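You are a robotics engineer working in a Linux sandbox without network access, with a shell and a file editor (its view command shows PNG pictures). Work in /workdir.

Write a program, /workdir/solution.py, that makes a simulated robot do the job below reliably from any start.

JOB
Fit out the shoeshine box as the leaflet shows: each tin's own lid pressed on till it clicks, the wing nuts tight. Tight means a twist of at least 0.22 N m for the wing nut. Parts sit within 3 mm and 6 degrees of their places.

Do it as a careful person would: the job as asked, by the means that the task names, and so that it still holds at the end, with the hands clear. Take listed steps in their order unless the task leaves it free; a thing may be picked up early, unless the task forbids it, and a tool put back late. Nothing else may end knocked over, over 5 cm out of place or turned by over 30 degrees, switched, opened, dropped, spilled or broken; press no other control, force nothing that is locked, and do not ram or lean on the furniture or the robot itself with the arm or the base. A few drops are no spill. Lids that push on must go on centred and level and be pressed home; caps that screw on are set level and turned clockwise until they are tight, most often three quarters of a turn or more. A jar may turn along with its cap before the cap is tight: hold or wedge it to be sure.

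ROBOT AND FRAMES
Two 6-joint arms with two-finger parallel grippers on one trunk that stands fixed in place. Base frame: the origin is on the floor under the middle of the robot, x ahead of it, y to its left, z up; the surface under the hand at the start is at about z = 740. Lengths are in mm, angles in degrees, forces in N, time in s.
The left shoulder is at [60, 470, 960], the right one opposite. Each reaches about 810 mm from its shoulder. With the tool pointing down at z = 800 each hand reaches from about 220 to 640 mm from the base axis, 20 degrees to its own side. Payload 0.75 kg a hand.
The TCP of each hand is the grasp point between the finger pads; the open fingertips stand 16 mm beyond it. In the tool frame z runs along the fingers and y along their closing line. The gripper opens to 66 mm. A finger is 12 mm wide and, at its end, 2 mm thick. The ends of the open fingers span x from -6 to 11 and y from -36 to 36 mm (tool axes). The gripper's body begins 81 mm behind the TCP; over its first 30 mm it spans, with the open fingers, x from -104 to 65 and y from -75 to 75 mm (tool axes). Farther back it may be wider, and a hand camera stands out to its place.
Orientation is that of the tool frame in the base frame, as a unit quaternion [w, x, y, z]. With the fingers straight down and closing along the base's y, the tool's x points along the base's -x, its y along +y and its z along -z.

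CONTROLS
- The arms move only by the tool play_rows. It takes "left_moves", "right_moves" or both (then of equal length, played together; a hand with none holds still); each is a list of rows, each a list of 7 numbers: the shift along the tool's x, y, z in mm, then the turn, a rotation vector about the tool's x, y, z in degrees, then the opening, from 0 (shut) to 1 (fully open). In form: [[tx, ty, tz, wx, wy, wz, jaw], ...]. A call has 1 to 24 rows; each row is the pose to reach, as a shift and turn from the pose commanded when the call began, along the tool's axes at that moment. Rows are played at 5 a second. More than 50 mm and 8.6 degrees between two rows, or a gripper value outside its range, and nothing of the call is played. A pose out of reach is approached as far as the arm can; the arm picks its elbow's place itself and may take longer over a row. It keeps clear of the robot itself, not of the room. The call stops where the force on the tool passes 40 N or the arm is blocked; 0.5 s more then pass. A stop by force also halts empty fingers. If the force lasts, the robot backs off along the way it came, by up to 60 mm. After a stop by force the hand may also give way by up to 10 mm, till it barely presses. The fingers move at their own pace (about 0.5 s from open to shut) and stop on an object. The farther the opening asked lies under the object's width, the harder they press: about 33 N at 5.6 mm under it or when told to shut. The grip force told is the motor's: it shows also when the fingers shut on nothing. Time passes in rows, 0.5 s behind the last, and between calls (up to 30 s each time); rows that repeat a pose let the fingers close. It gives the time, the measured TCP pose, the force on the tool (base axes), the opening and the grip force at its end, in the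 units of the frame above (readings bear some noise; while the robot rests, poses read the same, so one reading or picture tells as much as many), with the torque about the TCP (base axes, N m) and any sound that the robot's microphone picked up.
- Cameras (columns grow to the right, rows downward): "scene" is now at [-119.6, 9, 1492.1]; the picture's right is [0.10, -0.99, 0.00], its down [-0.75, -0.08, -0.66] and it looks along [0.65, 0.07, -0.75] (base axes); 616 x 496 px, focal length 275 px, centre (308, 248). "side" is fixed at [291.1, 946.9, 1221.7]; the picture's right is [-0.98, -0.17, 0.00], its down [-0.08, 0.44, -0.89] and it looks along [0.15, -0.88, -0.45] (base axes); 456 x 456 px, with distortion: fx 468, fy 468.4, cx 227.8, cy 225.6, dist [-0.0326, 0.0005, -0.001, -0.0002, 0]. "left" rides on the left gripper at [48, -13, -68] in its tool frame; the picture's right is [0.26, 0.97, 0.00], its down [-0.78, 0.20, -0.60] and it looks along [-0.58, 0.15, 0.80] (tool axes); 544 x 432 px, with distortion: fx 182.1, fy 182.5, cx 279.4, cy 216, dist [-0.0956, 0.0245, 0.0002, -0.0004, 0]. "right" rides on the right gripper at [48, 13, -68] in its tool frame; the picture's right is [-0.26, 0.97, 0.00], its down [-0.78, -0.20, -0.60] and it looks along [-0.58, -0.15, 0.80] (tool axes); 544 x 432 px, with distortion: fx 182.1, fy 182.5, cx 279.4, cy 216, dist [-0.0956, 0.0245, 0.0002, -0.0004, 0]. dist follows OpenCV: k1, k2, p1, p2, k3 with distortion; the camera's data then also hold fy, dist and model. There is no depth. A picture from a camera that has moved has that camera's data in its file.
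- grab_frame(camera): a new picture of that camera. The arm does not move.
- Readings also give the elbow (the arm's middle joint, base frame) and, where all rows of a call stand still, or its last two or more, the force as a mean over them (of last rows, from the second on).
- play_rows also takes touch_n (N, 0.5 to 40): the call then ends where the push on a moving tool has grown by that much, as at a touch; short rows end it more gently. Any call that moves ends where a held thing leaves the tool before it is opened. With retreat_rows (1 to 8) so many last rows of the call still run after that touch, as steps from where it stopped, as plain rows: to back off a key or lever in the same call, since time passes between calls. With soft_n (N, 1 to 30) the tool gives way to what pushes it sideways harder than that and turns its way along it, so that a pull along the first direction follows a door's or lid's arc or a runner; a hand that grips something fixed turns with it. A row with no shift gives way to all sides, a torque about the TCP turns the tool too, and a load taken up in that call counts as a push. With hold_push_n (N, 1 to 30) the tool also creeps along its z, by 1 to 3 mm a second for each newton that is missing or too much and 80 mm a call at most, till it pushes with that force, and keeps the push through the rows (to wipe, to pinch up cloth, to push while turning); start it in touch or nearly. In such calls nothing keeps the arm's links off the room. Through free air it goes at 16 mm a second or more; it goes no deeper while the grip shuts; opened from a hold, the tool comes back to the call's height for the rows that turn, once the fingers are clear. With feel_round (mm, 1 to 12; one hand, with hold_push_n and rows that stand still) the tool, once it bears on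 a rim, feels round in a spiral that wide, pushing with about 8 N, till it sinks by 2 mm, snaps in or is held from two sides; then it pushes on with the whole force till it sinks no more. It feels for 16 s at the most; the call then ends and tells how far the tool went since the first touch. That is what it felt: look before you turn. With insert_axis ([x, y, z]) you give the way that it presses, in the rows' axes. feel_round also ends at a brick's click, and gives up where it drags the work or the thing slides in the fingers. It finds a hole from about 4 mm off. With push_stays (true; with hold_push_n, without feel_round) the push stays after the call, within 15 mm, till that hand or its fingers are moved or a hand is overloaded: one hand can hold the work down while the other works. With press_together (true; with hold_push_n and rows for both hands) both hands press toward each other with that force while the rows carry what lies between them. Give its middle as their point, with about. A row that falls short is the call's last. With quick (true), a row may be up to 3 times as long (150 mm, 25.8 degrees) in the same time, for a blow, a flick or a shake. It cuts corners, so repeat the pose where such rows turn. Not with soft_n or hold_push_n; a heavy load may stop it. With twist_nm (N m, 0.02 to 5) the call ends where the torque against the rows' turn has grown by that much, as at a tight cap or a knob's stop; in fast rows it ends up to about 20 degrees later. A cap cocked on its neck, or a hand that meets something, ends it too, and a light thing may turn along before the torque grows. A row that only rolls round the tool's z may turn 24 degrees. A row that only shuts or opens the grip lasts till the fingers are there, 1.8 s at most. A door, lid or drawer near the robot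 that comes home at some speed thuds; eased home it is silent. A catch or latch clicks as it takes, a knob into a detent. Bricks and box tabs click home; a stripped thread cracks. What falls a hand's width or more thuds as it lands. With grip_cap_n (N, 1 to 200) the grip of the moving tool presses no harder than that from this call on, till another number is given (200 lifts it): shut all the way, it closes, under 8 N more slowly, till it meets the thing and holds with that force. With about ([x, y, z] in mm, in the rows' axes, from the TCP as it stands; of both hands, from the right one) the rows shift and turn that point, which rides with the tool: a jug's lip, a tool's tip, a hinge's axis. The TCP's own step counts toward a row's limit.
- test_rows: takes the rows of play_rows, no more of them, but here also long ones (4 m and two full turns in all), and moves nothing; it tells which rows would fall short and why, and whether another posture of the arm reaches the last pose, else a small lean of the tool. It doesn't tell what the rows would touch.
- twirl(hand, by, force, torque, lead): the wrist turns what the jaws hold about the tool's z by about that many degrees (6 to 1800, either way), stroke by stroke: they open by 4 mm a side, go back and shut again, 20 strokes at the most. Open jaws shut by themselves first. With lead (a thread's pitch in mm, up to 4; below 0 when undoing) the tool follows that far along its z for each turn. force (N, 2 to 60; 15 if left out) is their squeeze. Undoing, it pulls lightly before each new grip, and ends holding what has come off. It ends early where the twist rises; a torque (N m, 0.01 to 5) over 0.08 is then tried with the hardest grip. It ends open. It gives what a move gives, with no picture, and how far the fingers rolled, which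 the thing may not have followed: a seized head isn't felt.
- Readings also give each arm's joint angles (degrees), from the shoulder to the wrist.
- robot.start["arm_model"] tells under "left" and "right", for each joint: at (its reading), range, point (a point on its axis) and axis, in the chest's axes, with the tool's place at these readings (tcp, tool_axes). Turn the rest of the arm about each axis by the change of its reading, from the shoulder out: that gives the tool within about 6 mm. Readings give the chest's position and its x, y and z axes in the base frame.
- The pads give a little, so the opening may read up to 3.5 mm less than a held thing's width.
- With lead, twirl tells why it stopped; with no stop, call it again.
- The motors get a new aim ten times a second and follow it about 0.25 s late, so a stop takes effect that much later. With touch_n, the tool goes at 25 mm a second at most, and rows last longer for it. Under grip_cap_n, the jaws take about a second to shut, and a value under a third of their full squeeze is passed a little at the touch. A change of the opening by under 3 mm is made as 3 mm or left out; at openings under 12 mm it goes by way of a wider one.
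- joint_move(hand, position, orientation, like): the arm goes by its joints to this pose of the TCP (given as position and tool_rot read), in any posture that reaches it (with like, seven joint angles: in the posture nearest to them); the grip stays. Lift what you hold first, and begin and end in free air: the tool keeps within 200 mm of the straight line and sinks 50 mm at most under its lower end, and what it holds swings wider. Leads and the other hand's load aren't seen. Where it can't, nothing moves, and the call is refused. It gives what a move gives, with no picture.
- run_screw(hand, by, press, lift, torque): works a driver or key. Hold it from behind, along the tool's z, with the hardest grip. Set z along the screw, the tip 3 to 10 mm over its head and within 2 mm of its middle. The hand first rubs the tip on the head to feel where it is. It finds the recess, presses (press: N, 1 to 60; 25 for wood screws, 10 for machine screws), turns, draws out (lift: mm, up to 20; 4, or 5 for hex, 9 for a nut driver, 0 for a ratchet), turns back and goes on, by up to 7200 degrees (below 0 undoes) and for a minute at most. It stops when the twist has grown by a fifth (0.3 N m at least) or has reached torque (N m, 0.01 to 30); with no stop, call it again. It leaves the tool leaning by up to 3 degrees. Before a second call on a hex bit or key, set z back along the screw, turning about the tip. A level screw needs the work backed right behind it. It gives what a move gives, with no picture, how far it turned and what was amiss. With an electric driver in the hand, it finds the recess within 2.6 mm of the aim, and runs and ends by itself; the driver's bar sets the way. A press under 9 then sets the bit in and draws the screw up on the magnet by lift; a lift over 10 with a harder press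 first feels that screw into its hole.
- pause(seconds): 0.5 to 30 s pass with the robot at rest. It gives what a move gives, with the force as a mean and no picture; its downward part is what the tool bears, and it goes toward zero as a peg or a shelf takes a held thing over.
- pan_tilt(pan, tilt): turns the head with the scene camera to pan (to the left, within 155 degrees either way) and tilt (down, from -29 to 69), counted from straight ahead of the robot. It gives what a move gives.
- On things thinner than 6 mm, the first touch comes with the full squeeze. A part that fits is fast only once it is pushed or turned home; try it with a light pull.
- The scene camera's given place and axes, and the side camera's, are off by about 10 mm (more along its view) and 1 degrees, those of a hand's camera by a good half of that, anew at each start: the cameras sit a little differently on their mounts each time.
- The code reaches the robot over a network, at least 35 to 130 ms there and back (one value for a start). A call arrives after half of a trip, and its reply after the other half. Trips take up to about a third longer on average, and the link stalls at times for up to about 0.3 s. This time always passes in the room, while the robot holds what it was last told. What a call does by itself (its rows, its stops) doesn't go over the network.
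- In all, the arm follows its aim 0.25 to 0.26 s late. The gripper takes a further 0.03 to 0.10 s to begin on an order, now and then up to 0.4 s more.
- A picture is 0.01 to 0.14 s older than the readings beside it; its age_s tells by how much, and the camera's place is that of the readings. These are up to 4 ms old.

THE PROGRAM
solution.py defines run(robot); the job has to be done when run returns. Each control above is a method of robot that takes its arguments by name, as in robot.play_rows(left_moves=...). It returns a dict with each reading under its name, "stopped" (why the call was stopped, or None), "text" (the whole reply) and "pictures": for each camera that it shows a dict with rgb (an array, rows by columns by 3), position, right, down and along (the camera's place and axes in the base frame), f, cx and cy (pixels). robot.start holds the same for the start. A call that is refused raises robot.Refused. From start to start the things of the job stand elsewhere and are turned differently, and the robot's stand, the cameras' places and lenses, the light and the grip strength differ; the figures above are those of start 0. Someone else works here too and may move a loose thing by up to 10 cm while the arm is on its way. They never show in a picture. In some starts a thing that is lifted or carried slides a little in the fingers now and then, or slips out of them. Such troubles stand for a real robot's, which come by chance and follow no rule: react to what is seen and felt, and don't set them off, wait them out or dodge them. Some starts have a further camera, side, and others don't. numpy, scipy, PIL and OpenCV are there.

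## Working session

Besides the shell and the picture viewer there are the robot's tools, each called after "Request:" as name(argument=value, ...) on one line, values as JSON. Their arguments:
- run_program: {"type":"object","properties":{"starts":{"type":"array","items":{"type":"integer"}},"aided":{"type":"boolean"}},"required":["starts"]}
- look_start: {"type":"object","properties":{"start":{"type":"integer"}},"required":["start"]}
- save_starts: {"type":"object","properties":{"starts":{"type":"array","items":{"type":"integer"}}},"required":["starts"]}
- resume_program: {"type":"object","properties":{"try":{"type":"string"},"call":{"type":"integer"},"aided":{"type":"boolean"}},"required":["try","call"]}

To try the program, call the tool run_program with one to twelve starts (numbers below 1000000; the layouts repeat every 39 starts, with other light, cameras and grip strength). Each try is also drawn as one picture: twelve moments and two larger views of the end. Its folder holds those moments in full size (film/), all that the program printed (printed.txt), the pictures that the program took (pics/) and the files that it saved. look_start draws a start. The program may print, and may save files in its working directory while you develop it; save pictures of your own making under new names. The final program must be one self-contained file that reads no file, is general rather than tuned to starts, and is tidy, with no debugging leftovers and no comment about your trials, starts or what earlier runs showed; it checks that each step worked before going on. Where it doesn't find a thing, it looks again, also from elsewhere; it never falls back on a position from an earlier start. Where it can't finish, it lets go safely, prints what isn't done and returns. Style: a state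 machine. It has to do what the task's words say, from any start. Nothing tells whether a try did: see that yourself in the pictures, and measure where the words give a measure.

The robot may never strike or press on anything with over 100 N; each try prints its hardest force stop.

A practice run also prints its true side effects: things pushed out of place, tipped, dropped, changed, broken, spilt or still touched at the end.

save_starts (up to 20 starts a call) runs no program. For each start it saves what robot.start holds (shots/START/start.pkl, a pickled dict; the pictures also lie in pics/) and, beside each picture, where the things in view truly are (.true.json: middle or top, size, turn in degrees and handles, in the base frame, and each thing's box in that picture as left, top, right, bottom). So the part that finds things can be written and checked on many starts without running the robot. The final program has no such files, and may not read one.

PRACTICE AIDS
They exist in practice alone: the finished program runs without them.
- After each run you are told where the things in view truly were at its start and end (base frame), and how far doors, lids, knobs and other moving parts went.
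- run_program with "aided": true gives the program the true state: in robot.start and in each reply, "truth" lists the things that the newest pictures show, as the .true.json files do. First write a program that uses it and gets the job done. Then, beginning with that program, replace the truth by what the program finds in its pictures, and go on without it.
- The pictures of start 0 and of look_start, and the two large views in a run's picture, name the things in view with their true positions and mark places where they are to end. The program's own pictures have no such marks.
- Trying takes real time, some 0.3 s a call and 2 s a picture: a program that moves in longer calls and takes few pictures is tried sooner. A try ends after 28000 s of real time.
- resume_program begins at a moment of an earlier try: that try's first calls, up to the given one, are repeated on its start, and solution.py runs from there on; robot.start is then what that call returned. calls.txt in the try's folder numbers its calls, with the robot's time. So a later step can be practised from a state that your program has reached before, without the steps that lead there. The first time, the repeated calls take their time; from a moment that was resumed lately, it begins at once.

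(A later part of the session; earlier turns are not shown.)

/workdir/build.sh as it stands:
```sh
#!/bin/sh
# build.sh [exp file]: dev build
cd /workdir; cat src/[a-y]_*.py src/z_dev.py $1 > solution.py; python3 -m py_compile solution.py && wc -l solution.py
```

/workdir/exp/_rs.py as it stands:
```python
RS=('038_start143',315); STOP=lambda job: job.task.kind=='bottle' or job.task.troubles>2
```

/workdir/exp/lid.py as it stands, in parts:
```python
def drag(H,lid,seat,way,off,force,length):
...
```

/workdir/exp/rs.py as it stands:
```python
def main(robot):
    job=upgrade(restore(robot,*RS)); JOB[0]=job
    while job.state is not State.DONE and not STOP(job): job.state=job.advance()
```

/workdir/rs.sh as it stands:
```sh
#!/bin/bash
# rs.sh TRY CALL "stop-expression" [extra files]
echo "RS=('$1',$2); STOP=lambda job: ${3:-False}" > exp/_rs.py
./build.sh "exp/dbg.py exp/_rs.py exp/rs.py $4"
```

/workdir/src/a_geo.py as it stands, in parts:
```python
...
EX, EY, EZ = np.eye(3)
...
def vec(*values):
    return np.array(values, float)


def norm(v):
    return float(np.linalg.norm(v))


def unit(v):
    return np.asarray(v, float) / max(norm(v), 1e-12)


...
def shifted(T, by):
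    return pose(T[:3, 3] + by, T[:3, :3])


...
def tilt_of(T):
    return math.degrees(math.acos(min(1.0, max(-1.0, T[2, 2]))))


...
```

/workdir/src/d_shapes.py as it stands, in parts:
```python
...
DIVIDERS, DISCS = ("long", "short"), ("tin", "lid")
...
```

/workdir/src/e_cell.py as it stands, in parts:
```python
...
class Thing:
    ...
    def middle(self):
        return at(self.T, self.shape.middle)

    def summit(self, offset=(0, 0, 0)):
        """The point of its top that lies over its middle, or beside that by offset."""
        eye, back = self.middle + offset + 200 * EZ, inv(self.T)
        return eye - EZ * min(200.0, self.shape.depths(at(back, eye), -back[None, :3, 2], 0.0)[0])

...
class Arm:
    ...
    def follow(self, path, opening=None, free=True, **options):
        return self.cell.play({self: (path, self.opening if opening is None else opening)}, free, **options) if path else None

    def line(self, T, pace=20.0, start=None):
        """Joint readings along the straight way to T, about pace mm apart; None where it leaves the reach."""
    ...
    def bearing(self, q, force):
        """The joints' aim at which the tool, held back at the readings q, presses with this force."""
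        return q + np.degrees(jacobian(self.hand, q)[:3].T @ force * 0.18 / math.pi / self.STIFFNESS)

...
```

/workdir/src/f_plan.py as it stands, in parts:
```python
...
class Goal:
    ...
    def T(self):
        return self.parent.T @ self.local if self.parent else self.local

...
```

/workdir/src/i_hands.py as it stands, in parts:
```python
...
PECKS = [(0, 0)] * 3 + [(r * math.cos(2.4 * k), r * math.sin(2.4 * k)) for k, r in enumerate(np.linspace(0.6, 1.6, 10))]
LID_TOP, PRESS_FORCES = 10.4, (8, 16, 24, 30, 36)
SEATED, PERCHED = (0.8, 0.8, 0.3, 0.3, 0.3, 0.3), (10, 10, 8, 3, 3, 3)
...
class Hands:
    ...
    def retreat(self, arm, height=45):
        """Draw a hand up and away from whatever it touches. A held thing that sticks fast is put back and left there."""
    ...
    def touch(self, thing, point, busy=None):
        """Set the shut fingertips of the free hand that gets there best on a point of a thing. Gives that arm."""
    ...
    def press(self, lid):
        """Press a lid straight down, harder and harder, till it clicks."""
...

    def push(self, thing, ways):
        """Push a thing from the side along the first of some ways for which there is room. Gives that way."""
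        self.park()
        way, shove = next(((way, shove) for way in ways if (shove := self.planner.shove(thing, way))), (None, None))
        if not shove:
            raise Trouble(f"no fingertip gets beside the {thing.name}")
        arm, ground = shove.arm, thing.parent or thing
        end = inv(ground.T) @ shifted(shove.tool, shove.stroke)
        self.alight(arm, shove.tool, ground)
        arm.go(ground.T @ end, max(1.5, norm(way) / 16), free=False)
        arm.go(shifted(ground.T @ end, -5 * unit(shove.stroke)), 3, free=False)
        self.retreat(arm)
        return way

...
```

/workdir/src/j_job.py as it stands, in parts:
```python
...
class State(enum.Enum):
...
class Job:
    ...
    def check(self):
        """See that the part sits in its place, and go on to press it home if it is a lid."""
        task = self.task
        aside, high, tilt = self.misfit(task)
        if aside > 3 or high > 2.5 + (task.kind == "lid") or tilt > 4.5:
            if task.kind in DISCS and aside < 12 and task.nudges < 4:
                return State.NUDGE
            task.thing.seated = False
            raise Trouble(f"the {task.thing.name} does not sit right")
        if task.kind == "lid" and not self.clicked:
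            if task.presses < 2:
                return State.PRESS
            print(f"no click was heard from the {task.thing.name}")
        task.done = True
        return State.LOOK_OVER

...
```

```bash
cd /workdir && grep -v look runs/056_start190/trace.txt | cut -c1-230 | head -50; ./rs.sh 038_start143 315 "job.task.kind=='bottle' or job.task.troubles>2"; grep "==" runs/038_start143/trace.txt | grep -B3 -A3 "\[315-" | cut -c1-200
```

```text
[333]   verify lid 0.84 0.99 0.65 0.97 0.62 0.91 0.91 0.72 d (-1.1 2.0 3.4 -9.3 -3.6 -0.1)
== [327-333] t602 cpu7 VERIFY -> CHECK (2.6 3.4 10.0) true in box (-2.1 -36.0 16.0) tilt 10
== [333-333] t602 cpu0 CHECK -> NUDGE 
== [333-346] t642 cpu15 NUDGE -> VERIFY 
[350]   verify lid 0.80 0.80 0.97 0.98 d (0.1 -1.0 -0.1 0.1 0.0 -0.0)
== [346-350] t651 cpu2 VERIFY -> CHECK (0.7 -0.1 0.1) true in box (1.5 -40.3 20.0) tilt 0
== [350-350] t651 cpu0 CHECK -> PRESS 
[362]    !! play_rows None ['heard: snap']
== [350-364] t668 cpu1 PRESS -> VERIFY 
[365]   verify lid 1.05 1.06 d (0.5 -1.2 -0.4 0.0 0.0 0.0)
== [364-365] t668 cpu0 VERIFY -> CHECK (1.0 -0.4 0.0) true in box (1.5 -40.3 19.0) tilt 0
== [365-365] t668 cpu0 CHECK -> LOOK_OVER 
>>> calls 39 real 79 cpu 25
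3421 solution.py
== [291-293] t488 cpu0 APPROACH -> PICK 
== [293-299] t494 cpu0 PICK -> INSERT 
== [299-315] t517 cpu1 INSERT -> VERIFY 
== [315-321] t531 cpu2 VERIFY -> RECOVER 
== [321-321] t531 cpu0 RECOVER -> LOOK_OVER 
== [321-323] t537 cpu1 LOOK_OVER -> PLAN missing ['black lid']
== [323-323] t537 cpu0 PLAN -> SEARCH 
```

Request:
resume_program(try="038_start143", call=315, aided=true)

```text
start 143: the program ran to its end; ended at 681 s after 44 calls; force stops 0; side effects: none; picture: runs/057_start143/film.png
truly, at the start (base frame, mm): shoeshine box middle [505.0, -20.0, 815.0], turned -90.0 degrees; long divider middle [488.0, -216.0, 764.0], turned -3.0 degrees; short divider middle [486.0, -258.0, 764.0], turned -3.0 degrees; short divider middle [484.0, -300.0, 764.0], turned -3.0 degrees; small black polish tin middle [362.0, 327.0, 751.0], turned 13.0 degrees; small brown polish tin middle [686.0, 282.0, 751.0], turned -127.0 degrees; small neutral polish tin middle [645.0, 200.0, 751.0], turned -90.0 degrees; blue-capped bottle middle [463.0, 307.0, 784.0], turned -1.0 degrees; red-capped bottle middle [576.0, 256.0, 784.0], turned -14.0 degrees; round dauber middle [687.0, -416.0, 782.0], turned -133.0 degrees; round dauber middle [317.0, -430.0, 782.0], turned -131.0 degrees; footrest bar middle [365.0, 5.0, 748.0], turned -87.0 degrees; rubber-topped foot pad middle [458.0, -391.0, 760.0], turned 4.0 degrees; black tin lid middle [474.0, 221.0, 745.0], turned 53.0 degrees; brown tin lid middle [368.0, 221.0, 745.0], turned -93.0 degrees; neutral tin lid middle [655.0, 422.0, 745.0], turned -89.0 degrees
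truly, at the end (base frame, mm): shoeshine box middle [418.0, 33.0, 815.0], turned -80.0 degrees; long divider middle [418.0, 33.0, 770.0], turned 100.0 degrees; short divider middle [410.0, 79.0, 770.0], turned 10.0 degrees; short divider middle [426.0, -13.0, 770.0], turned 10.0 degrees; small black polish tin middle [364.0, 118.0, 756.0], turned -133.0 degrees; small brown polish tin middle [379.0, 26.0, 756.0], turned -107.0 degrees; small neutral polish tin middle [396.0, -67.0, 756.0], turned -116.0 degrees; blue-capped bottle middle [463.0, 307.0, 784.0], turned -1.0 degrees; red-capped bottle middle [576.0, 256.0, 784.0], turned -14.0 degrees; round dauber middle [687.0, -416.0, 782.0], turned -133.0 degrees; round dauber middle [317.0, -430.0, 782.0], turned -131.0 degrees; footrest bar middle [451.0, 541.0, 748.0], turned 0.0 degrees; rubber-topped foot pad middle [458.0, -391.0, 760.0], turned 4.0 degrees; black tin lid middle [364.0, 110.0, 768.0], turned 164.0 degrees; brown tin lid middle [448.0, 419.0, 745.0], turned -93.0 degrees; neutral tin lid middle [655.0, 422.0, 745.0], turned -89.0 degrees
[323] NUDGE: no fingertip gets beside the black lid
[331] NUDGE: no fingertip gets beside the black lid
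[359] NUDGE: no fingertip gets beside the black lid
[359] calls 45 real 147 cpu 87
```

```bash
cd /workdir && grep -v look runs/057_start143/trace.txt | cut -c1-230 | head -70
```

```text
[322]   verify lid 0.73 0.92 0.67 0.75 0.68 0.85 0.87 0.71 d (2.0 -0.1 4.1 1.0 8.8 0.0)
== [315-322] t536 cpu6 VERIFY -> CHECK (2.8 4.1 8.9) true in box (-91.1 -38.8 19.0) tilt 8
== [322-322] t536 cpu0 CHECK -> NUDGE 
>>> NUDGE: no fingertip gets beside the black lid
== [322-323] t545 cpu20 NUDGE -> RECOVER 
== [323-323] t545 cpu0 RECOVER -> LOOK_OVER 
== [323-324] t545 cpu0 LOOK_OVER -> PLAN 
== [324-324] t545 cpu0 PLAN -> VERIFY 
[330]   verify lid 0.75 0.95 0.68 0.89 0.73 0.91 0.93 0.82 d (1.8 0.1 2.9 2.6 9.6 0.0)
== [324-330] t579 cpu5 VERIFY -> CHECK (2.6 2.9 9.9) true in box (-91.1 -38.8 19.0) tilt 8
== [330-330] t579 cpu0 CHECK -> NUDGE 
>>> NUDGE: no fingertip gets beside the black lid
== [330-331] t588 cpu20 NUDGE -> RECOVER 
== [331-331] t588 cpu0 RECOVER -> LOOK_OVER 
== [331-332] t588 cpu0 LOOK_OVER -> PLAN 
== [332-332] t588 cpu0 PLAN -> VERIFY 
[340]   verify lid 0.63 1.05 0.64 0.99 0.74 0.97 0.97 0.82 d (2.3 0.1 3.9 1.3 8.9 0.0)
== [332-340] t626 cpu4 VERIFY -> CHECK (3.1 3.9 9.0) true in box (-91.1 -38.8 19.0) tilt 8
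== [340-340] t626 cpu0 CHECK -> NUDGE 
== [340-352] t659 cpu7 NUDGE -> VERIFY 
[358]   verify lid 0.48 1.15 0.50 1.01 0.59 1.06 1.06 0.82 d (7.5 0.2 2.4 1.9 16.2 0.0)
== [352-358] t672 cpu6 VERIFY -> CHECK (8.3 2.4 16.3) true in box (-85.2 -39.8 13.0) tilt 15
== [358-358] t672 cpu0 CHECK -> NUDGE 
>>> NUDGE: no fingertip gets beside the black lid
== [358-359] t681 cpu19 NUDGE -> RECOVER 
>>> calls 45 real 147 cpu 87
```

```bash
cd /workdir && grep -n "def nudge" -A16 runs/044_start190/solution.py | head -60; grep -n "def touch" -A24 runs/044_start190/solution.py
```

```text
2621:    def nudge(self, thing, way):
2622-        """Draw a thing along way, with a fingertip pressed lightly on its top."""
2623-        arm = self.touch(thing, thing.summit(unit(way) * 6 * (thing.kind in ("tin", "lid"))))
2624-        path = [arm.q] * 2 + (arm.line(shifted(arm.T, way), max(1.5, norm(way) / 20)) or [])
2625-        arm.follow([arm.bearing(q, -EZ * NUDGE_FORCE) for q in path], free=False)
2626-        self.retreat(arm)
2627-
2628-    def start_nut(self, plan, nut):
2629-        """Set the held nut on its stud with the wrist wound back, and turn it under a light push."""
2630-        arm = plan.arm
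2631-        seats = [plan.goal.local @ twin for twin in TWINS["tin"]]
2632-        rolls = [(abs(SIDE[arm.hand] * q[5] + 155), k) for k, seat in enumerate(seats)
2633-                 if (q := arm.joints(self.box.T @ seat @ inv(nut.local))) is not None]
2634-        if not rolls:
2635-            raise Trouble("the stud is out of reach")
2636-        seat = seats[min(rolls)[1]]
2637-        self.hover(plan, nut, seat)
--
3064:    def nudge(self):
3065-        """A lid that hangs on its tin's rim has to go toward its high side; a tin has to go toward its pocket."""
3066-        task, thing = self.task, self.task.thing
3067-        task.nudges += 1
3068-        way = (task.goal.T - thing.T)[:3, 3] * vec(1, 1, 0)
3069-        if task.kind == "lid" and norm(way) < 6:
3070-            way = unit(thing.T[:3, 2] * vec(1, 1, 0)) * (4 if self.clicked or task.nudges == 3 else -4)
3071-        self.hands.nudge(thing, way + 2 * unit(way))
3072-        return State.VERIFY
3073-
3074-    def press(self):
3075-        self.task.presses += 1
3076-        self.hands.press(self.task.thing)
3077-        return State.VERIFY
3078-
3079-    def screw(self):
3080-        self.hands.screw(self.task.thing)
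2107:    def touched(self, poses, margin):
2108-        """The things that the box would come too near in these poses."""
2109-        return [t for t in self.standing() if any(gap_between(self.box.shape, T, t.shape, t.T, margin) < margin for T in poses)]
2110-
2111-    def haul(self, goal):
2112-        """The box's way to goal. If its far stud is out of reach, its near end is lifted and drawn in first."""
2113-        start, ends = self.box.T, self.stud_ends(goal)
2114-        near, far = sorted(self.arms, key=lambda arm: at(start, (ends[arm], 0, 0))[0])
2115-        inward = start[:3, 0] * np.sign(ends[near])
2116-        draw = next(d for d in range(0, 400, 10) if reach(far, at(start, (ends[far], 0, 0)) + inward * d) < HAUL_REACH
2117-                    or at(start, (ends[near], 0, 0))[0] + inward[0] * d < 250)
2118-        pull, heel = [start], pose((BOX_HALF[0] * np.sign(ends[far]), 0, 0))
2119-        for tilt in (5, 8, 11, 14) if draw else ():
2120-            tipped = start @ heel @ pose(R=ry(tilt * np.sign(ends[far]))) @ inv(heel)
2121-            pull = [start] + between(start, tipped, 8) + between(tipped, shifted(tipped, inward * draw), 12)
2122-            if not self.touched(pull[len(pull) // 3:], 7):
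2123-                break
2124-        return Haul((near, ends[near]), (far, ends[far]), pull, goal)
2125-
2126-    def carry(self, start, goal):
2127-        """The box's poses from start to goal, lifted no higher than it takes to clear what is in between."""
2128-        for lift in (10, 32, 55, 85, 115):
2129-            up = flat(*start[:2, 3], max(TABLE_Z + lift, start[2, 3]), yaw_of(start))
2130-            across = between(up, raised(goal, lift), 12)
2131-            if not self.touched(across, 9):
--
2591:    def touch(self, thing, point, busy=None):
2592-        """Set the shut fingertips of the free hand that gets there best on a point of a thing. Gives that arm."""
2593-        stances = [(stance, arm) for arm in self.cell.arms.values()
2594-                   if arm is not busy and (stance := self.planner.poke(arm, thing, point))]
2595-        if not stances:
2596-            raise Trouble(f"no fingertip gets at the {thing.name}")
2597-        stance, arm = min(stances, key=lambda pair: pair[0].cost)
2598-        ground = thing.parent or thing
2599-        tool = inv(ground.T) @ stance.tool
2600-        if not busy:
2601-            self.park(but=arm)
2602-        self.planner.travel(arm, raised(ground.T @ tool, 40), SHUT)
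2603-        self.cell.look(arm, ground)
2604-        arm.go(raised(ground.T @ tool, 6), 7)
2605-        arm.settle(raised(ground.T @ tool, 4), 1.2)
2606-        arm.go(ground.T @ tool, 2, free=False)
2607-        return arm
2608-
2609-    def press(self, lid):
2610-        """Press a lid straight down, harder and harder, till it clicks."""
2611-        arm, known = self.touch(lid, at(lid.T, EZ * LID_TOP)), len(self.cell.sounds)
2612-        touch = arm.q
2613-        for force in PRESS_FORCES:
2614-            stopped = arm.follow([arm.bearing(touch, -EZ * share * force) for share in (0.85, 1, 1)], free=False)["stopped"]
2615-            if stopped or self.cell.sounds[known:]:
```

```bash
cd /workdir && grep -n "NUDGE_FORCE" runs/044_start190/solution.py | head -2; grep -h "NUDGE ->" -A2 runs/0[3-5]*/trace.txt | grep "==" | grep -A1 "NUDGE ->" | cut -c1-150 | head -5; for f in runs/0[3-5]*/trace.txt; do grep "==" $f | grep -B2 -A1 "NUDGE -> " | grep "VERIFY -> " | sed "s#^#${f:5:13} #" | cut -c1-140; done | head -80
```

```text
2271:LID_TOP, PRESS_FORCES, NUDGE_FORCE = 10.4, (8, 16, 24, 30, 36), 5.0
2625:        arm.follow([arm.bearing(q, -EZ * NUDGE_FORCE) for q in path], free=False)
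== [216-228] t362 cpu1 NUDGE -> CHECK (5.3 1.4 7.5) true in box (90.0 -39.0 3.0) tilt 8
== [228-228] t362 cpu0 CHECK -> NUDGE 
== [228-237] t372 cpu1 NUDGE -> CHECK (0.6 -0.3 0.2) true in box (95.0 -39.0 5.0) tilt 0
== [237-237] t372 cpu0 CHECK -> LOOK_OVER 
--
044_start190/ == [327-335] t610 cpu4 VERIFY -> CHECK (3.3 2.9 10.0) true in box (-2.1 -36.0 16.0) tilt 10
044_start190/ == [347-353] t654 cpu5 VERIFY -> CHECK (0.6 0.3 0.3) true in box (-1.5 -40.0 20.0) tilt 0
045_start194/ == [361-368] t617 cpu3 VERIFY -> CHECK (7.8 2.6 8.4) true in box (95.1 -45.4 4.0) tilt 9
045_start194/ == [376-382] t643 cpu3 VERIFY -> CHECK (6.7 3.2 7.9) true in box (94.2 -44.3 4.0) tilt 8
045_start194/ == [389-395] t673 cpu2 VERIFY -> CHECK (5.9 3.0 7.8) true in box (94.4 -43.3 4.0) tilt 8
045_start194/ == [402-408] t702 cpu3 VERIFY -> CHECK (5.2 2.7 7.6) true in box (94.4 -43.3 4.0) tilt 8
045_start194/ == [414-420] t728 cpu2 VERIFY -> CHECK (5.7 2.7 8.0) true in box (94.4 -43.3 4.0) tilt 8
048_start194/ == [361-369] t619 cpu4 VERIFY -> CHECK (7.5 3.4 8.5) true in box (95.1 -45.4 4.0) tilt 9
048_start194/ == [382-383] t655 cpu0 VERIFY -> CHECK (1.4 -0.2 0.1) true in box (93.4 -37.1 5.0) tilt 0
048_start194/ == [407-413] t708 cpu4 VERIFY -> CHECK (1.3 4.4 16.2) true in box (-92.6 -41.0 14.0) tilt 16
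048_start194/ == [423-429] t759 cpu3 VERIFY -> CHECK (0.7 5.2 15.4) true in box (-94.7 -41.7 14.0) tilt 16
048_start194/ == [440-446] t811 cpu4 VERIFY -> CHECK (0.8 4.0 15.2) true in box (-94.7 -41.7 13.0) tilt 15
048_start194/ == [457-462] t852 cpu3 VERIFY -> CHECK (4.2 4.3 14.8) true in box (-98.0 -43.2 13.0) tilt 15
048_start194/ == [472-478] t901 cpu3 VERIFY -> CHECK (1.8 5.1 16.8) true in box (-95.5 -40.6 16.0) tilt 17
053_start240/ == [487-495] t885 cpu6 VERIFY -> CHECK (2.0 4.1 8.3) true in box (94.7 -40.4 18.0) tilt 8
053_start240/ == [506-514] t935 cpu6 VERIFY -> CHECK (7.7 5.7 9.1) true in box (100.7 -40.2 18.0) tilt 9
053_start240/ == [527-533] t984 cpu5 VERIFY -> CHECK (5.1 5.0 8.4) true in box (99.7 -37.3 18.0) tilt 8
053_start240/ == [543-552] t1044 cpu5 VERIFY -> CHECK (4.6 5.3 8.3) true in box (98.7 -37.3 18.0) tilt 8
053_start240/ == [564-570] t1092 cpu6 VERIFY -> CHECK (6.7 5.6 8.8) true in box (101.7 -38.2 18.0) tilt 9
054_start240/ == [319-329] t572 cpu4 VERIFY -> CHECK (2.8 2.8 7.7) true in box (96.7 -40.3 4.0) tilt 8
055_start240/ == [319-326] t562 cpu3 VERIFY -> CHECK (3.2 3.8 6.9) true in box (96.7 -40.3 4.0) tilt 8
055_start240/ == [339-344] t607 cpu2 VERIFY -> CHECK (1.2 0.0 0.1) true in box (93.7 -40.4 5.0) tilt 0
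056_start190/ == [327-333] t602 cpu7 VERIFY -> CHECK (2.6 3.4 10.0) true in box (-2.1 -36.0 16.0) tilt 10
056_start190/ == [346-350] t651 cpu2 VERIFY -> CHECK (0.7 -0.1 0.1) true in box (1.5 -40.3 20.0) tilt 0
057_start143/ == [315-322] t536 cpu6 VERIFY -> CHECK (2.8 4.1 8.9) true in box (-91.1 -38.8 19.0) tilt 8
057_start143/ == [324-330] t579 cpu5 VERIFY -> CHECK (2.6 2.9 9.9) true in box (-91.1 -38.8 19.0) tilt 8
057_start143/ == [332-340] t626 cpu4 VERIFY -> CHECK (3.1 3.9 9.0) true in box (-91.1 -38.8 19.0) tilt 8
057_start143/ == [352-358] t672 cpu6 VERIFY -> CHECK (8.3 2.4 16.3) true in box (-85.2 -39.8 13.0) tilt 15
```

```bash
cd /workdir && cat > tmp/e1.py <<'E'
from tmp.ed import *
sub('i_hands','LID_TOP, PRESS_FORCES = 10.4, (8, 16, 24, 30, 36)','LID_TOP, PRESS_FORCES, DRAG_FORCE = 10.4, (8, 16, 24, 30, 36), 5.0')
sub('i_hands','''    def push(self, thing, ways):''','''    def drag(self, thing, way, ahead):
        """Draw a thing along way with a fingertip that bears on its top, so far ahead of its middle."""
        arm = self.touch(thing, thing.summit(unit(way) * ahead))
        path = [arm.q] * 2 + (arm.line(shifted(arm.T, way + 3 * unit(way)), 1.5) or [])
        arm.follow([arm.bearing(q, -EZ * DRAG_FORCE) for q in path], free=False)
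        self.retreat(arm)

    def push(self, thing, ways):''')
cut('j_job','''        """A lid that hangs on its tin's rim''','''    def press(self):''','''        """A lid that hangs on its tin's rim has to go toward its high side, a tin on its pocket's rim toward its low side."""
        task, thing = self.task, self.task.thing
        task.nudges += 1
        way, lean = (task.goal.T - thing.T)[:3, 3] * vec(1, 1, 0), thing.T[:3, 2] * vec(1, 1, 0)
        way = unit(way + lean * (25 if task.kind == "tin" else -25)) * max(3, norm(way))
        if (task.kind == "tin") == (task.nudges % 2 == 1):
            with contextlib.suppress(Trouble):
                self.hands.push(thing, [way])
                return State.VERIFY
        self.hands.drag(thing, way, 6 if tilt_of(thing.T) < 12 else 14)
        return State.VERIFY

''')
E
./py tmp/e1.py; ./rs.sh 038_start143 315 "job.task.colour=='brown' or job.task.troubles>2"
```

```text
3429 solution.py
```

Request:
resume_program(try="038_start143", call=315, aided=true)

```text
start 143: the program ran to its end; ended at 571 s after 29 calls; force stops 0; side effects: none; picture: runs/058_start143/film.png
truly, at the start (base frame, mm): shoeshine box middle [505.0, -20.0, 815.0], turned -90.0 degrees; long divider middle [488.0, -216.0, 764.0], turned -3.0 degrees; short divider middle [486.0, -258.0, 764.0], turned -3.0 degrees; short divider middle [484.0, -300.0, 764.0], turned -3.0 degrees; small black polish tin middle [362.0, 327.0, 751.0], turned 13.0 degrees; small brown polish tin middle [686.0, 282.0, 751.0], turned -127.0 degrees; small neutral polish tin middle [645.0, 200.0, 751.0], turned -90.0 degrees; blue-capped bottle middle [463.0, 307.0, 784.0], turned -1.0 degrees; red-capped bottle middle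 [576.0, 256.0, 784.0], turned -14.0 degrees; round dauber middle [687.0, -416.0, 782.0], turned -133.0 degrees; round dauber middle [317.0, -430.0, 782.0], turned -131.0 degrees; footrest bar middle [365.0, 5.0, 748.0], turned -87.0 degrees; rubber-topped foot pad middle [458.0, -391.0, 760.0], turned 4.0 degrees; black tin lid middle [474.0, 221.0, 745.0], turned 53.0 degrees; brown tin lid middle [368.0, 221.0, 745.0], turned -93.0 degrees; neutral tin lid middle [655.0, 422.0, 745.0], turned -89.0 degrees
truly, at the end (base frame, mm): shoeshine box middle [417.0, 33.0, 815.0], turned -80.0 degrees; long divider middle [418.0, 33.0, 770.0], turned 100.0 degrees; short divider middle [410.0, 79.0, 770.0], turned 10.0 degrees; short divider middle [426.0, -13.0, 770.0], turned 10.0 degrees; small brown polish tin middle [379.0, 26.0, 756.0], turned -107.0 degrees; small neutral polish tin middle [396.0, -67.0, 756.0], turned -116.0 degrees; blue-capped bottle middle [463.0, 307.0, 784.0], turned -1.0 degrees; red-capped bottle middle [576.0, 256.0, 784.0], turned -14.0 degrees; round dauber middle [687.0, -416.0, 782.0], turned -133.0 degrees; round dauber middle [317.0, -430.0, 782.0], turned -131.0 degrees; footrest bar middle [451.0, 541.0, 748.0], turned 0.0 degrees; rubber-topped foot pad middle [458.0, -391.0, 760.0], turned 4.0 degrees; black tin lid middle [361.0, 121.0, 764.0], turned 167.0 degrees; brown tin lid middle [448.0, 419.0, 745.0], turned -93.0 degrees; neutral tin lid middle [655.0, 422.0, 745.0], turned -89.0 degrees; wing nut middle [297.0, -41.0, 750.0], turned 83.0 degrees
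[344] calls 30 real 33 cpu 9
```

```bash
cd /workdir && grep -v look runs/058_start143/trace.txt | cut -c1-230 | head -70; ./rs.sh 057_start143 352 "job.task.colour=='brown' or job.task.troubles>6"
```

```text
[322]   verify lid 0.74 0.84 0.72 0.79 0.73 0.88 0.89 0.74 d (1.8 -0.0 4.1 1.0 9.7 0.0)
== [315-322] t536 cpu5 VERIFY -> CHECK (2.6 4.1 9.7) true in box (-91.1 -38.8 19.0) tilt 8
== [322-322] t536 cpu0 CHECK -> NUDGE 
== [322-331] t552 cpu1 NUDGE -> VERIFY 
[332]   verify lid 0.97 0.98 d (-2.5 -0.5 -0.0 -0.0 -0.1 0.0)
== [331-332] t552 cpu0 VERIFY -> CHECK (1.7 -0.0 0.1) true in box (-96.4 -39.9 20.0) tilt 0
== [332-332] t552 cpu0 CHECK -> PRESS 
[341]    !! play_rows None ['heard: snap']
== [332-343] t571 cpu1 PRESS -> VERIFY 
[344]   verify lid 0.99 1.00 d (-1.7 -1.3 -0.2 0.1 -0.0 -0.0)
== [343-344] t571 cpu1 VERIFY -> CHECK (1.4 -0.2 0.1) true in box (-96.4 -39.9 19.0) tilt 0
== [344-344] t571 cpu0 CHECK -> LOOK_OVER 
>>> calls 30 real 33 cpu 9
3429 solution.py
```

Request:
resume_program(try="057_start143", call=352, aided=true)

```text
start 143: the program ran to its end; ended at 1056 s after 82 calls; force stops 0; side effects: none; picture: runs/059_start143/film.png
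truly, at the start (base frame, mm): shoeshine box middle [505.0, -20.0, 815.0], turned -90.0 degrees; long divider middle [488.0, -216.0, 764.0], turned -3.0 degrees; short divider middle [486.0, -258.0, 764.0], turned -3.0 degrees; short divider middle [484.0, -300.0, 764.0], turned -3.0 degrees; small black polish tin middle [362.0, 327.0, 751.0], turned 13.0 degrees; small brown polish tin middle [686.0, 282.0, 751.0], turned -127.0 degrees; small neutral polish tin middle [645.0, 200.0, 751.0], turned -90.0 degrees; blue-capped bottle middle [463.0, 307.0, 784.0], turned -1.0 degrees; red-capped bottle middle [576.0, 256.0, 784.0], turned -14.0 degrees; round dauber middle [687.0, -416.0, 782.0], turned -133.0 degrees; round dauber middle [317.0, -430.0, 782.0], turned -131.0 degrees; footrest bar middle [365.0, 5.0, 748.0], turned -87.0 degrees; rubber-topped foot pad middle [458.0, -391.0, 760.0], turned 4.0 degrees; black tin lid middle [474.0, 221.0, 745.0], turned 53.0 degrees; brown tin lid middle [368.0, 221.0, 745.0], turned -93.0 degrees; neutral tin lid middle [655.0, 422.0, 745.0], turned -89.0 degrees
truly, at the end (base frame, mm): shoeshine box middle [417.0, 33.0, 815.0], turned -80.0 degrees; long divider middle [418.0, 33.0, 770.0], turned 100.0 degrees; short divider middle [410.0, 79.0, 770.0], turned 10.0 degrees; short divider middle [426.0, -13.0, 770.0], turned 10.0 degrees; small black polish tin middle [362.0, 121.0, 756.0], turned -133.0 degrees; small brown polish tin middle [379.0, 26.0, 756.0], turned -107.0 degrees; small neutral polish tin middle [396.0, -67.0, 756.0], turned -116.0 degrees; blue-capped bottle middle [463.0, 307.0, 784.0], turned -1.0 degrees; red-capped bottle middle [576.0, 256.0, 784.0], turned -14.0 degrees; round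 dauber middle [687.0, -416.0, 782.0], turned -133.0 degrees; round dauber middle [317.0, -430.0, 782.0], turned -131.0 degrees; footrest bar middle [451.0, 541.0, 748.0], turned 0.0 degrees; rubber-topped foot pad middle [458.0, -391.0, 760.0], turned 4.0 degrees; black tin lid middle [361.0, 117.0, 769.0], turned 163.0 degrees; brown tin lid middle [448.0, 419.0, 745.0], turned -93.0 degrees; neutral tin lid middle [655.0, 422.0, 745.0], turned -89.0 degrees
[378] CHECK: the black lid does not sit right
[381] PLAN: there is no way to bring the black lid
[405] TRACE: the black lid is not to be seen
[434] SEARCH: a part is missing
[434] calls 83 real 570 cpu 404
```

```bash
cd /workdir && grep -v look runs/059_start143/trace.txt | cut -c1-230 | head -70
```

```text
[359]   verify lid 0.46 1.18 0.51 1.08 0.52 1.03 1.03 0.88 d (7.2 0.7 2.9 1.7 16.2 -0.1)
== [352-359] t678 cpu5 VERIFY -> CHECK (8.1 2.9 16.2) true in box (-85.2 -39.8 13.0) tilt 15
== [359-359] t678 cpu0 CHECK -> NUDGE 
== [359-371] t722 cpu19 NUDGE -> VERIFY 
[378]   verify lid 0.79 0.98 0.82 1.00 0.77 0.97 0.97 0.88 d (0.6 -1.3 3.1 2.5 8.5 -0.1)
== [371-378] t736 cpu4 VERIFY -> CHECK (1.8 3.1 8.8) true in box (-92.4 -40.6 19.0) tilt 8
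>>> CHECK: the black lid does not sit right
== [378-378] t736 cpu0 CHECK -> RECOVER 
== [378-378] t736 cpu0 RECOVER -> LOOK_OVER 
== [378-381] t745 cpu0 LOOK_OVER -> PLAN 
>>> PLAN: there is no way to bring the black lid
== [381-381] t745 cpu84 PLAN -> RECOVER 
== [381-381] t745 cpu0 RECOVER -> LOOK_OVER 
== [381-382] t745 cpu0 LOOK_OVER -> PLAN missing ['black lid']
== [382-382] t745 cpu0 PLAN -> TRACE 
[386]   locate black lid 2 merit 0.50 (626.5 -591.5 745.1) tilt 0 yaw 0 (3, 3, 0.02, 0.02, 0.02, 0.02) cpu 1 true [([361.0, 117.0, 769.0], 8)]
[389]   locate black lid 3 merit 0.88 (365.6 116.5 767.6) tilt 9 yaw -113 (5, 5, 5, 10, 10, 10) cpu 20 true [([361.0, 117.0, 769.0], 8)]
[392]   locate black lid 4 merit 0.88 (365.1 116.8 767.2) tilt 9 yaw -92 (5, 5, 5, 10, 10, 10) cpu 36 true [([361.0, 117.0, 769.0], 8)]
[397]   locate black lid 5 merit 0.85 (364.8 116.7 767.6) tilt 9 yaw -110 (5, 5, 5, 10, 10, 10) cpu 42 true [([361.0, 117.0, 769.0], 8)]
[401]   locate black lid 6 merit 0.88 (364.9 116.7 766.7) tilt 8 yaw -109 (5, 5, 5, 10, 10, 10) cpu 50 true [([361.0, 117.0, 769.0], 8)]
[403]   locate black lid 7 merit 0.88 (365.8 116.1 767.5) tilt 9 yaw -98 (5, 5, 5, 10, 10, 10) cpu 52 true [([361.0, 117.0, 769.0], 8)]
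[405]   locate black lid 8 merit 0.88 (399.1 -68.8 757.1) tilt 0 yaw 173 (5, 5, 5, 10, 10, 10) cpu 60 true [([361.0, 117.0, 769.0], 8)]
>>> TRACE: the black lid is not to be seen
== [382-405] t975 cpu265 TRACE -> RECOVER 
== [405-405] t975 cpu0 RECOVER -> LOOK_OVER 
[407]   refind [('black lid', False)]
== [405-407] t1011 cpu1 LOOK_OVER -> PLAN missing ['black lid']
== [407-407] t1011 cpu0 PLAN -> SEARCH 
[434]   refind [('black lid', False)]
[434]   locate black lid 13 merit 0.40 (666.6 -629.9 745.1) tilt 180 yaw 0 (3, 3, 0.7, 2, 2, 5) cpu 19 true [([361.0, 117.0, 769.0], 8)]
>>> SEARCH: a part is missing
== [407-434] t1056 cpu26 SEARCH -> RECOVER missing ['black lid']
>>> calls 83 real 570 cpu 404
```

```bash
cd /workdir && cat > tmp/e1.py <<'E'
from tmp.ed import *
sub('j_job','if task.kind in DISCS and aside < 12 and task.nudges < 4:','if task.kind in DISCS and aside < 14 and task.nudges < 7:')
E
./py tmp/e1.py; grep "==" runs/052_start195/trace.txt | tail -8 | cut -c1-200; ls runs/052_start195/ck_02*; cat exp/flip.py; ./rs.sh 052_start195 266 "job.task.kind=='bottle'"
```

```text
== [0-29] t44 cpu40 SURVEY -> PLAN 
runs/052_start195/ck_0266.pkl
def main(robot):
    job=Job(robot); JOB[0]=job; job.state=job.advance(); H=job.hands
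    for thing in [t for t in job.things if t.kind in ('tin','lid')]:
      try:
        job.thing=thing
        job.leg=job.layout.direct(thing,None)
        if not job.leg or not H.approach(job.leg,thing): _print('skip',thing.name); continue
        H.pick(job.leg,thing)
        arm=thing.parent
        thing.local=thing.local@pose(EZ*thing.shape.high[2],rx(180))
        _m=job.cell.look
        job.cell.look=lambda arm,*ts:(_m(arm,*[t for t in ts if t is not thing])[0],list(ts))
        plan=job.planner.meeting(thing,None); _print(thing.name,'meeting',plan and plan.cost)
        if plan: H.hand_over(plan,thing)
        else: thing.local=thing.local@pose(EZ*thing.shape.high[2],rx(180))
        job.leg=job.layout.put_away(thing.parent,[])
        H.set_down(job.leg,thing)
        del job.cell.look
        views=[]
        for k in range(3): views.append(H.look_at(thing.middle,views)[0])
        if plan: thing.local=thing.local@pose(EZ*thing.shape.high[2],rx(180))
        say('flipped',thing.name,true_of(job,thing),[v.call for v in views]); _print(thing.name,true_of(job,thing))
        H.park()
      except Trouble as e:
        _print(thing.name,e); job.cell.__dict__.pop('look',None); job.recover(); H.park()
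    job.thing=None; job.state=State.LOOK_OVER; keep(job,'flipped')
3429 solution.py
```

Request:
resume_program(try="052_start195", call=266, aided=true)

```text
start 195: the program ran to its end; ended at 1916 s after 503 calls; force stops 1, the hardest at 40 N; side effects: none; picture: runs/060_start195/film.png
truly, at the start (base frame, mm): shoeshine box middle [513.0, -46.0, 815.0], turned -88.0 degrees; long divider middle [471.0, -277.0, 764.0], turned 15.0 degrees; short divider middle [482.0, -317.0, 764.0], turned 15.0 degrees; short divider middle [493.0, -358.0, 764.0], turned 15.0 degrees; small black polish tin middle [452.0, 471.0, 751.0], turned -126.0 degrees; small brown polish tin middle [297.0, 474.0, 751.0], turned 114.0 degrees; small neutral polish tin middle [361.0, 353.0, 751.0], turned -101.0 degrees; blue-capped bottle middle [574.0, 324.0, 784.0], turned -12.0 degrees; red-capped bottle middle [484.0, 281.0, 784.0], turned 180.0 degrees; round dauber middle [517.0, -557.0, 782.0], turned 79.0 degrees; round dauber middle [588.0, -537.0, 782.0], turned -123.0 degrees; footrest bar middle [301.0, -47.0, 748.0], turned 93.0 degrees; rubber-topped foot pad middle [395.0, -450.0, 760.0], turned 0.0 degrees; black tin lid middle [508.0, 177.0, 745.0], turned 87.0 degrees; brown tin lid middle [707.0, 186.0, 745.0], turned 31.0 degrees; neutral tin lid middle [410.0, 194.0, 745.0], turned -174.0 degrees
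truly, at the end (base frame, mm): shoeshine box middle [443.0, -6.0, 815.0], turned -86.0 degrees; long divider middle [444.0, -5.0, 770.0], turned -86.0 degrees; short divider middle [441.0, 41.0, 770.0], turned -176.0 degrees; short divider middle [448.0, -53.0, 770.0], turned -176.0 degrees; small black polish tin middle [397.0, 86.0, 756.0], turned -137.0 degrees; small brown polish tin middle [404.0, -8.0, 756.0], turned 18.0 degrees; small neutral polish tin middle [411.0, -104.0, 756.0], turned 173.0 degrees; blue-capped bottle middle [574.0, 324.0, 784.0], turned -12.0 degrees; red-capped bottle middle [484.0, 281.0, 784.0], turned 180.0 degrees; round dauber middle [517.0, -557.0, 782.0], turned 79.0 degrees; round dauber middle [588.0, -537.0, 782.0], turned -123.0 degrees; footrest bar middle [301.0, -47.0, 748.0], turned 93.0 degrees; rubber-topped foot pad middle [395.0, -450.0, 760.0], turned 0.0 degrees; black tin lid middle [294.0, -265.0, 745.0], turned -83.0 degrees; brown tin lid middle [653.0, -430.0, 745.0], turned 110.0 degrees; neutral tin lid middle [355.0, -356.0, 745.0], turned 163.0 degrees
[577] APPROACH: the black lid is not where it was
[599] TRACE: the black lid is not to be seen
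[628] SEARCH: a part is missing
[647] TRACE: the black lid is not to be seen
[676] SEARCH: a part is missing
[693] TRACE: the black lid is not to be seen
[722] SEARCH: a part is missing
[739] TRACE: the black lid is not to be seen
[768] SEARCH: a part is missing
[769] not done: black lid, brown lid, neutral lid, blue bottle, dauber, dauber, red bottle, bar, nut, nut, pad
[769] calls 504 real 1572 cpu 766
```

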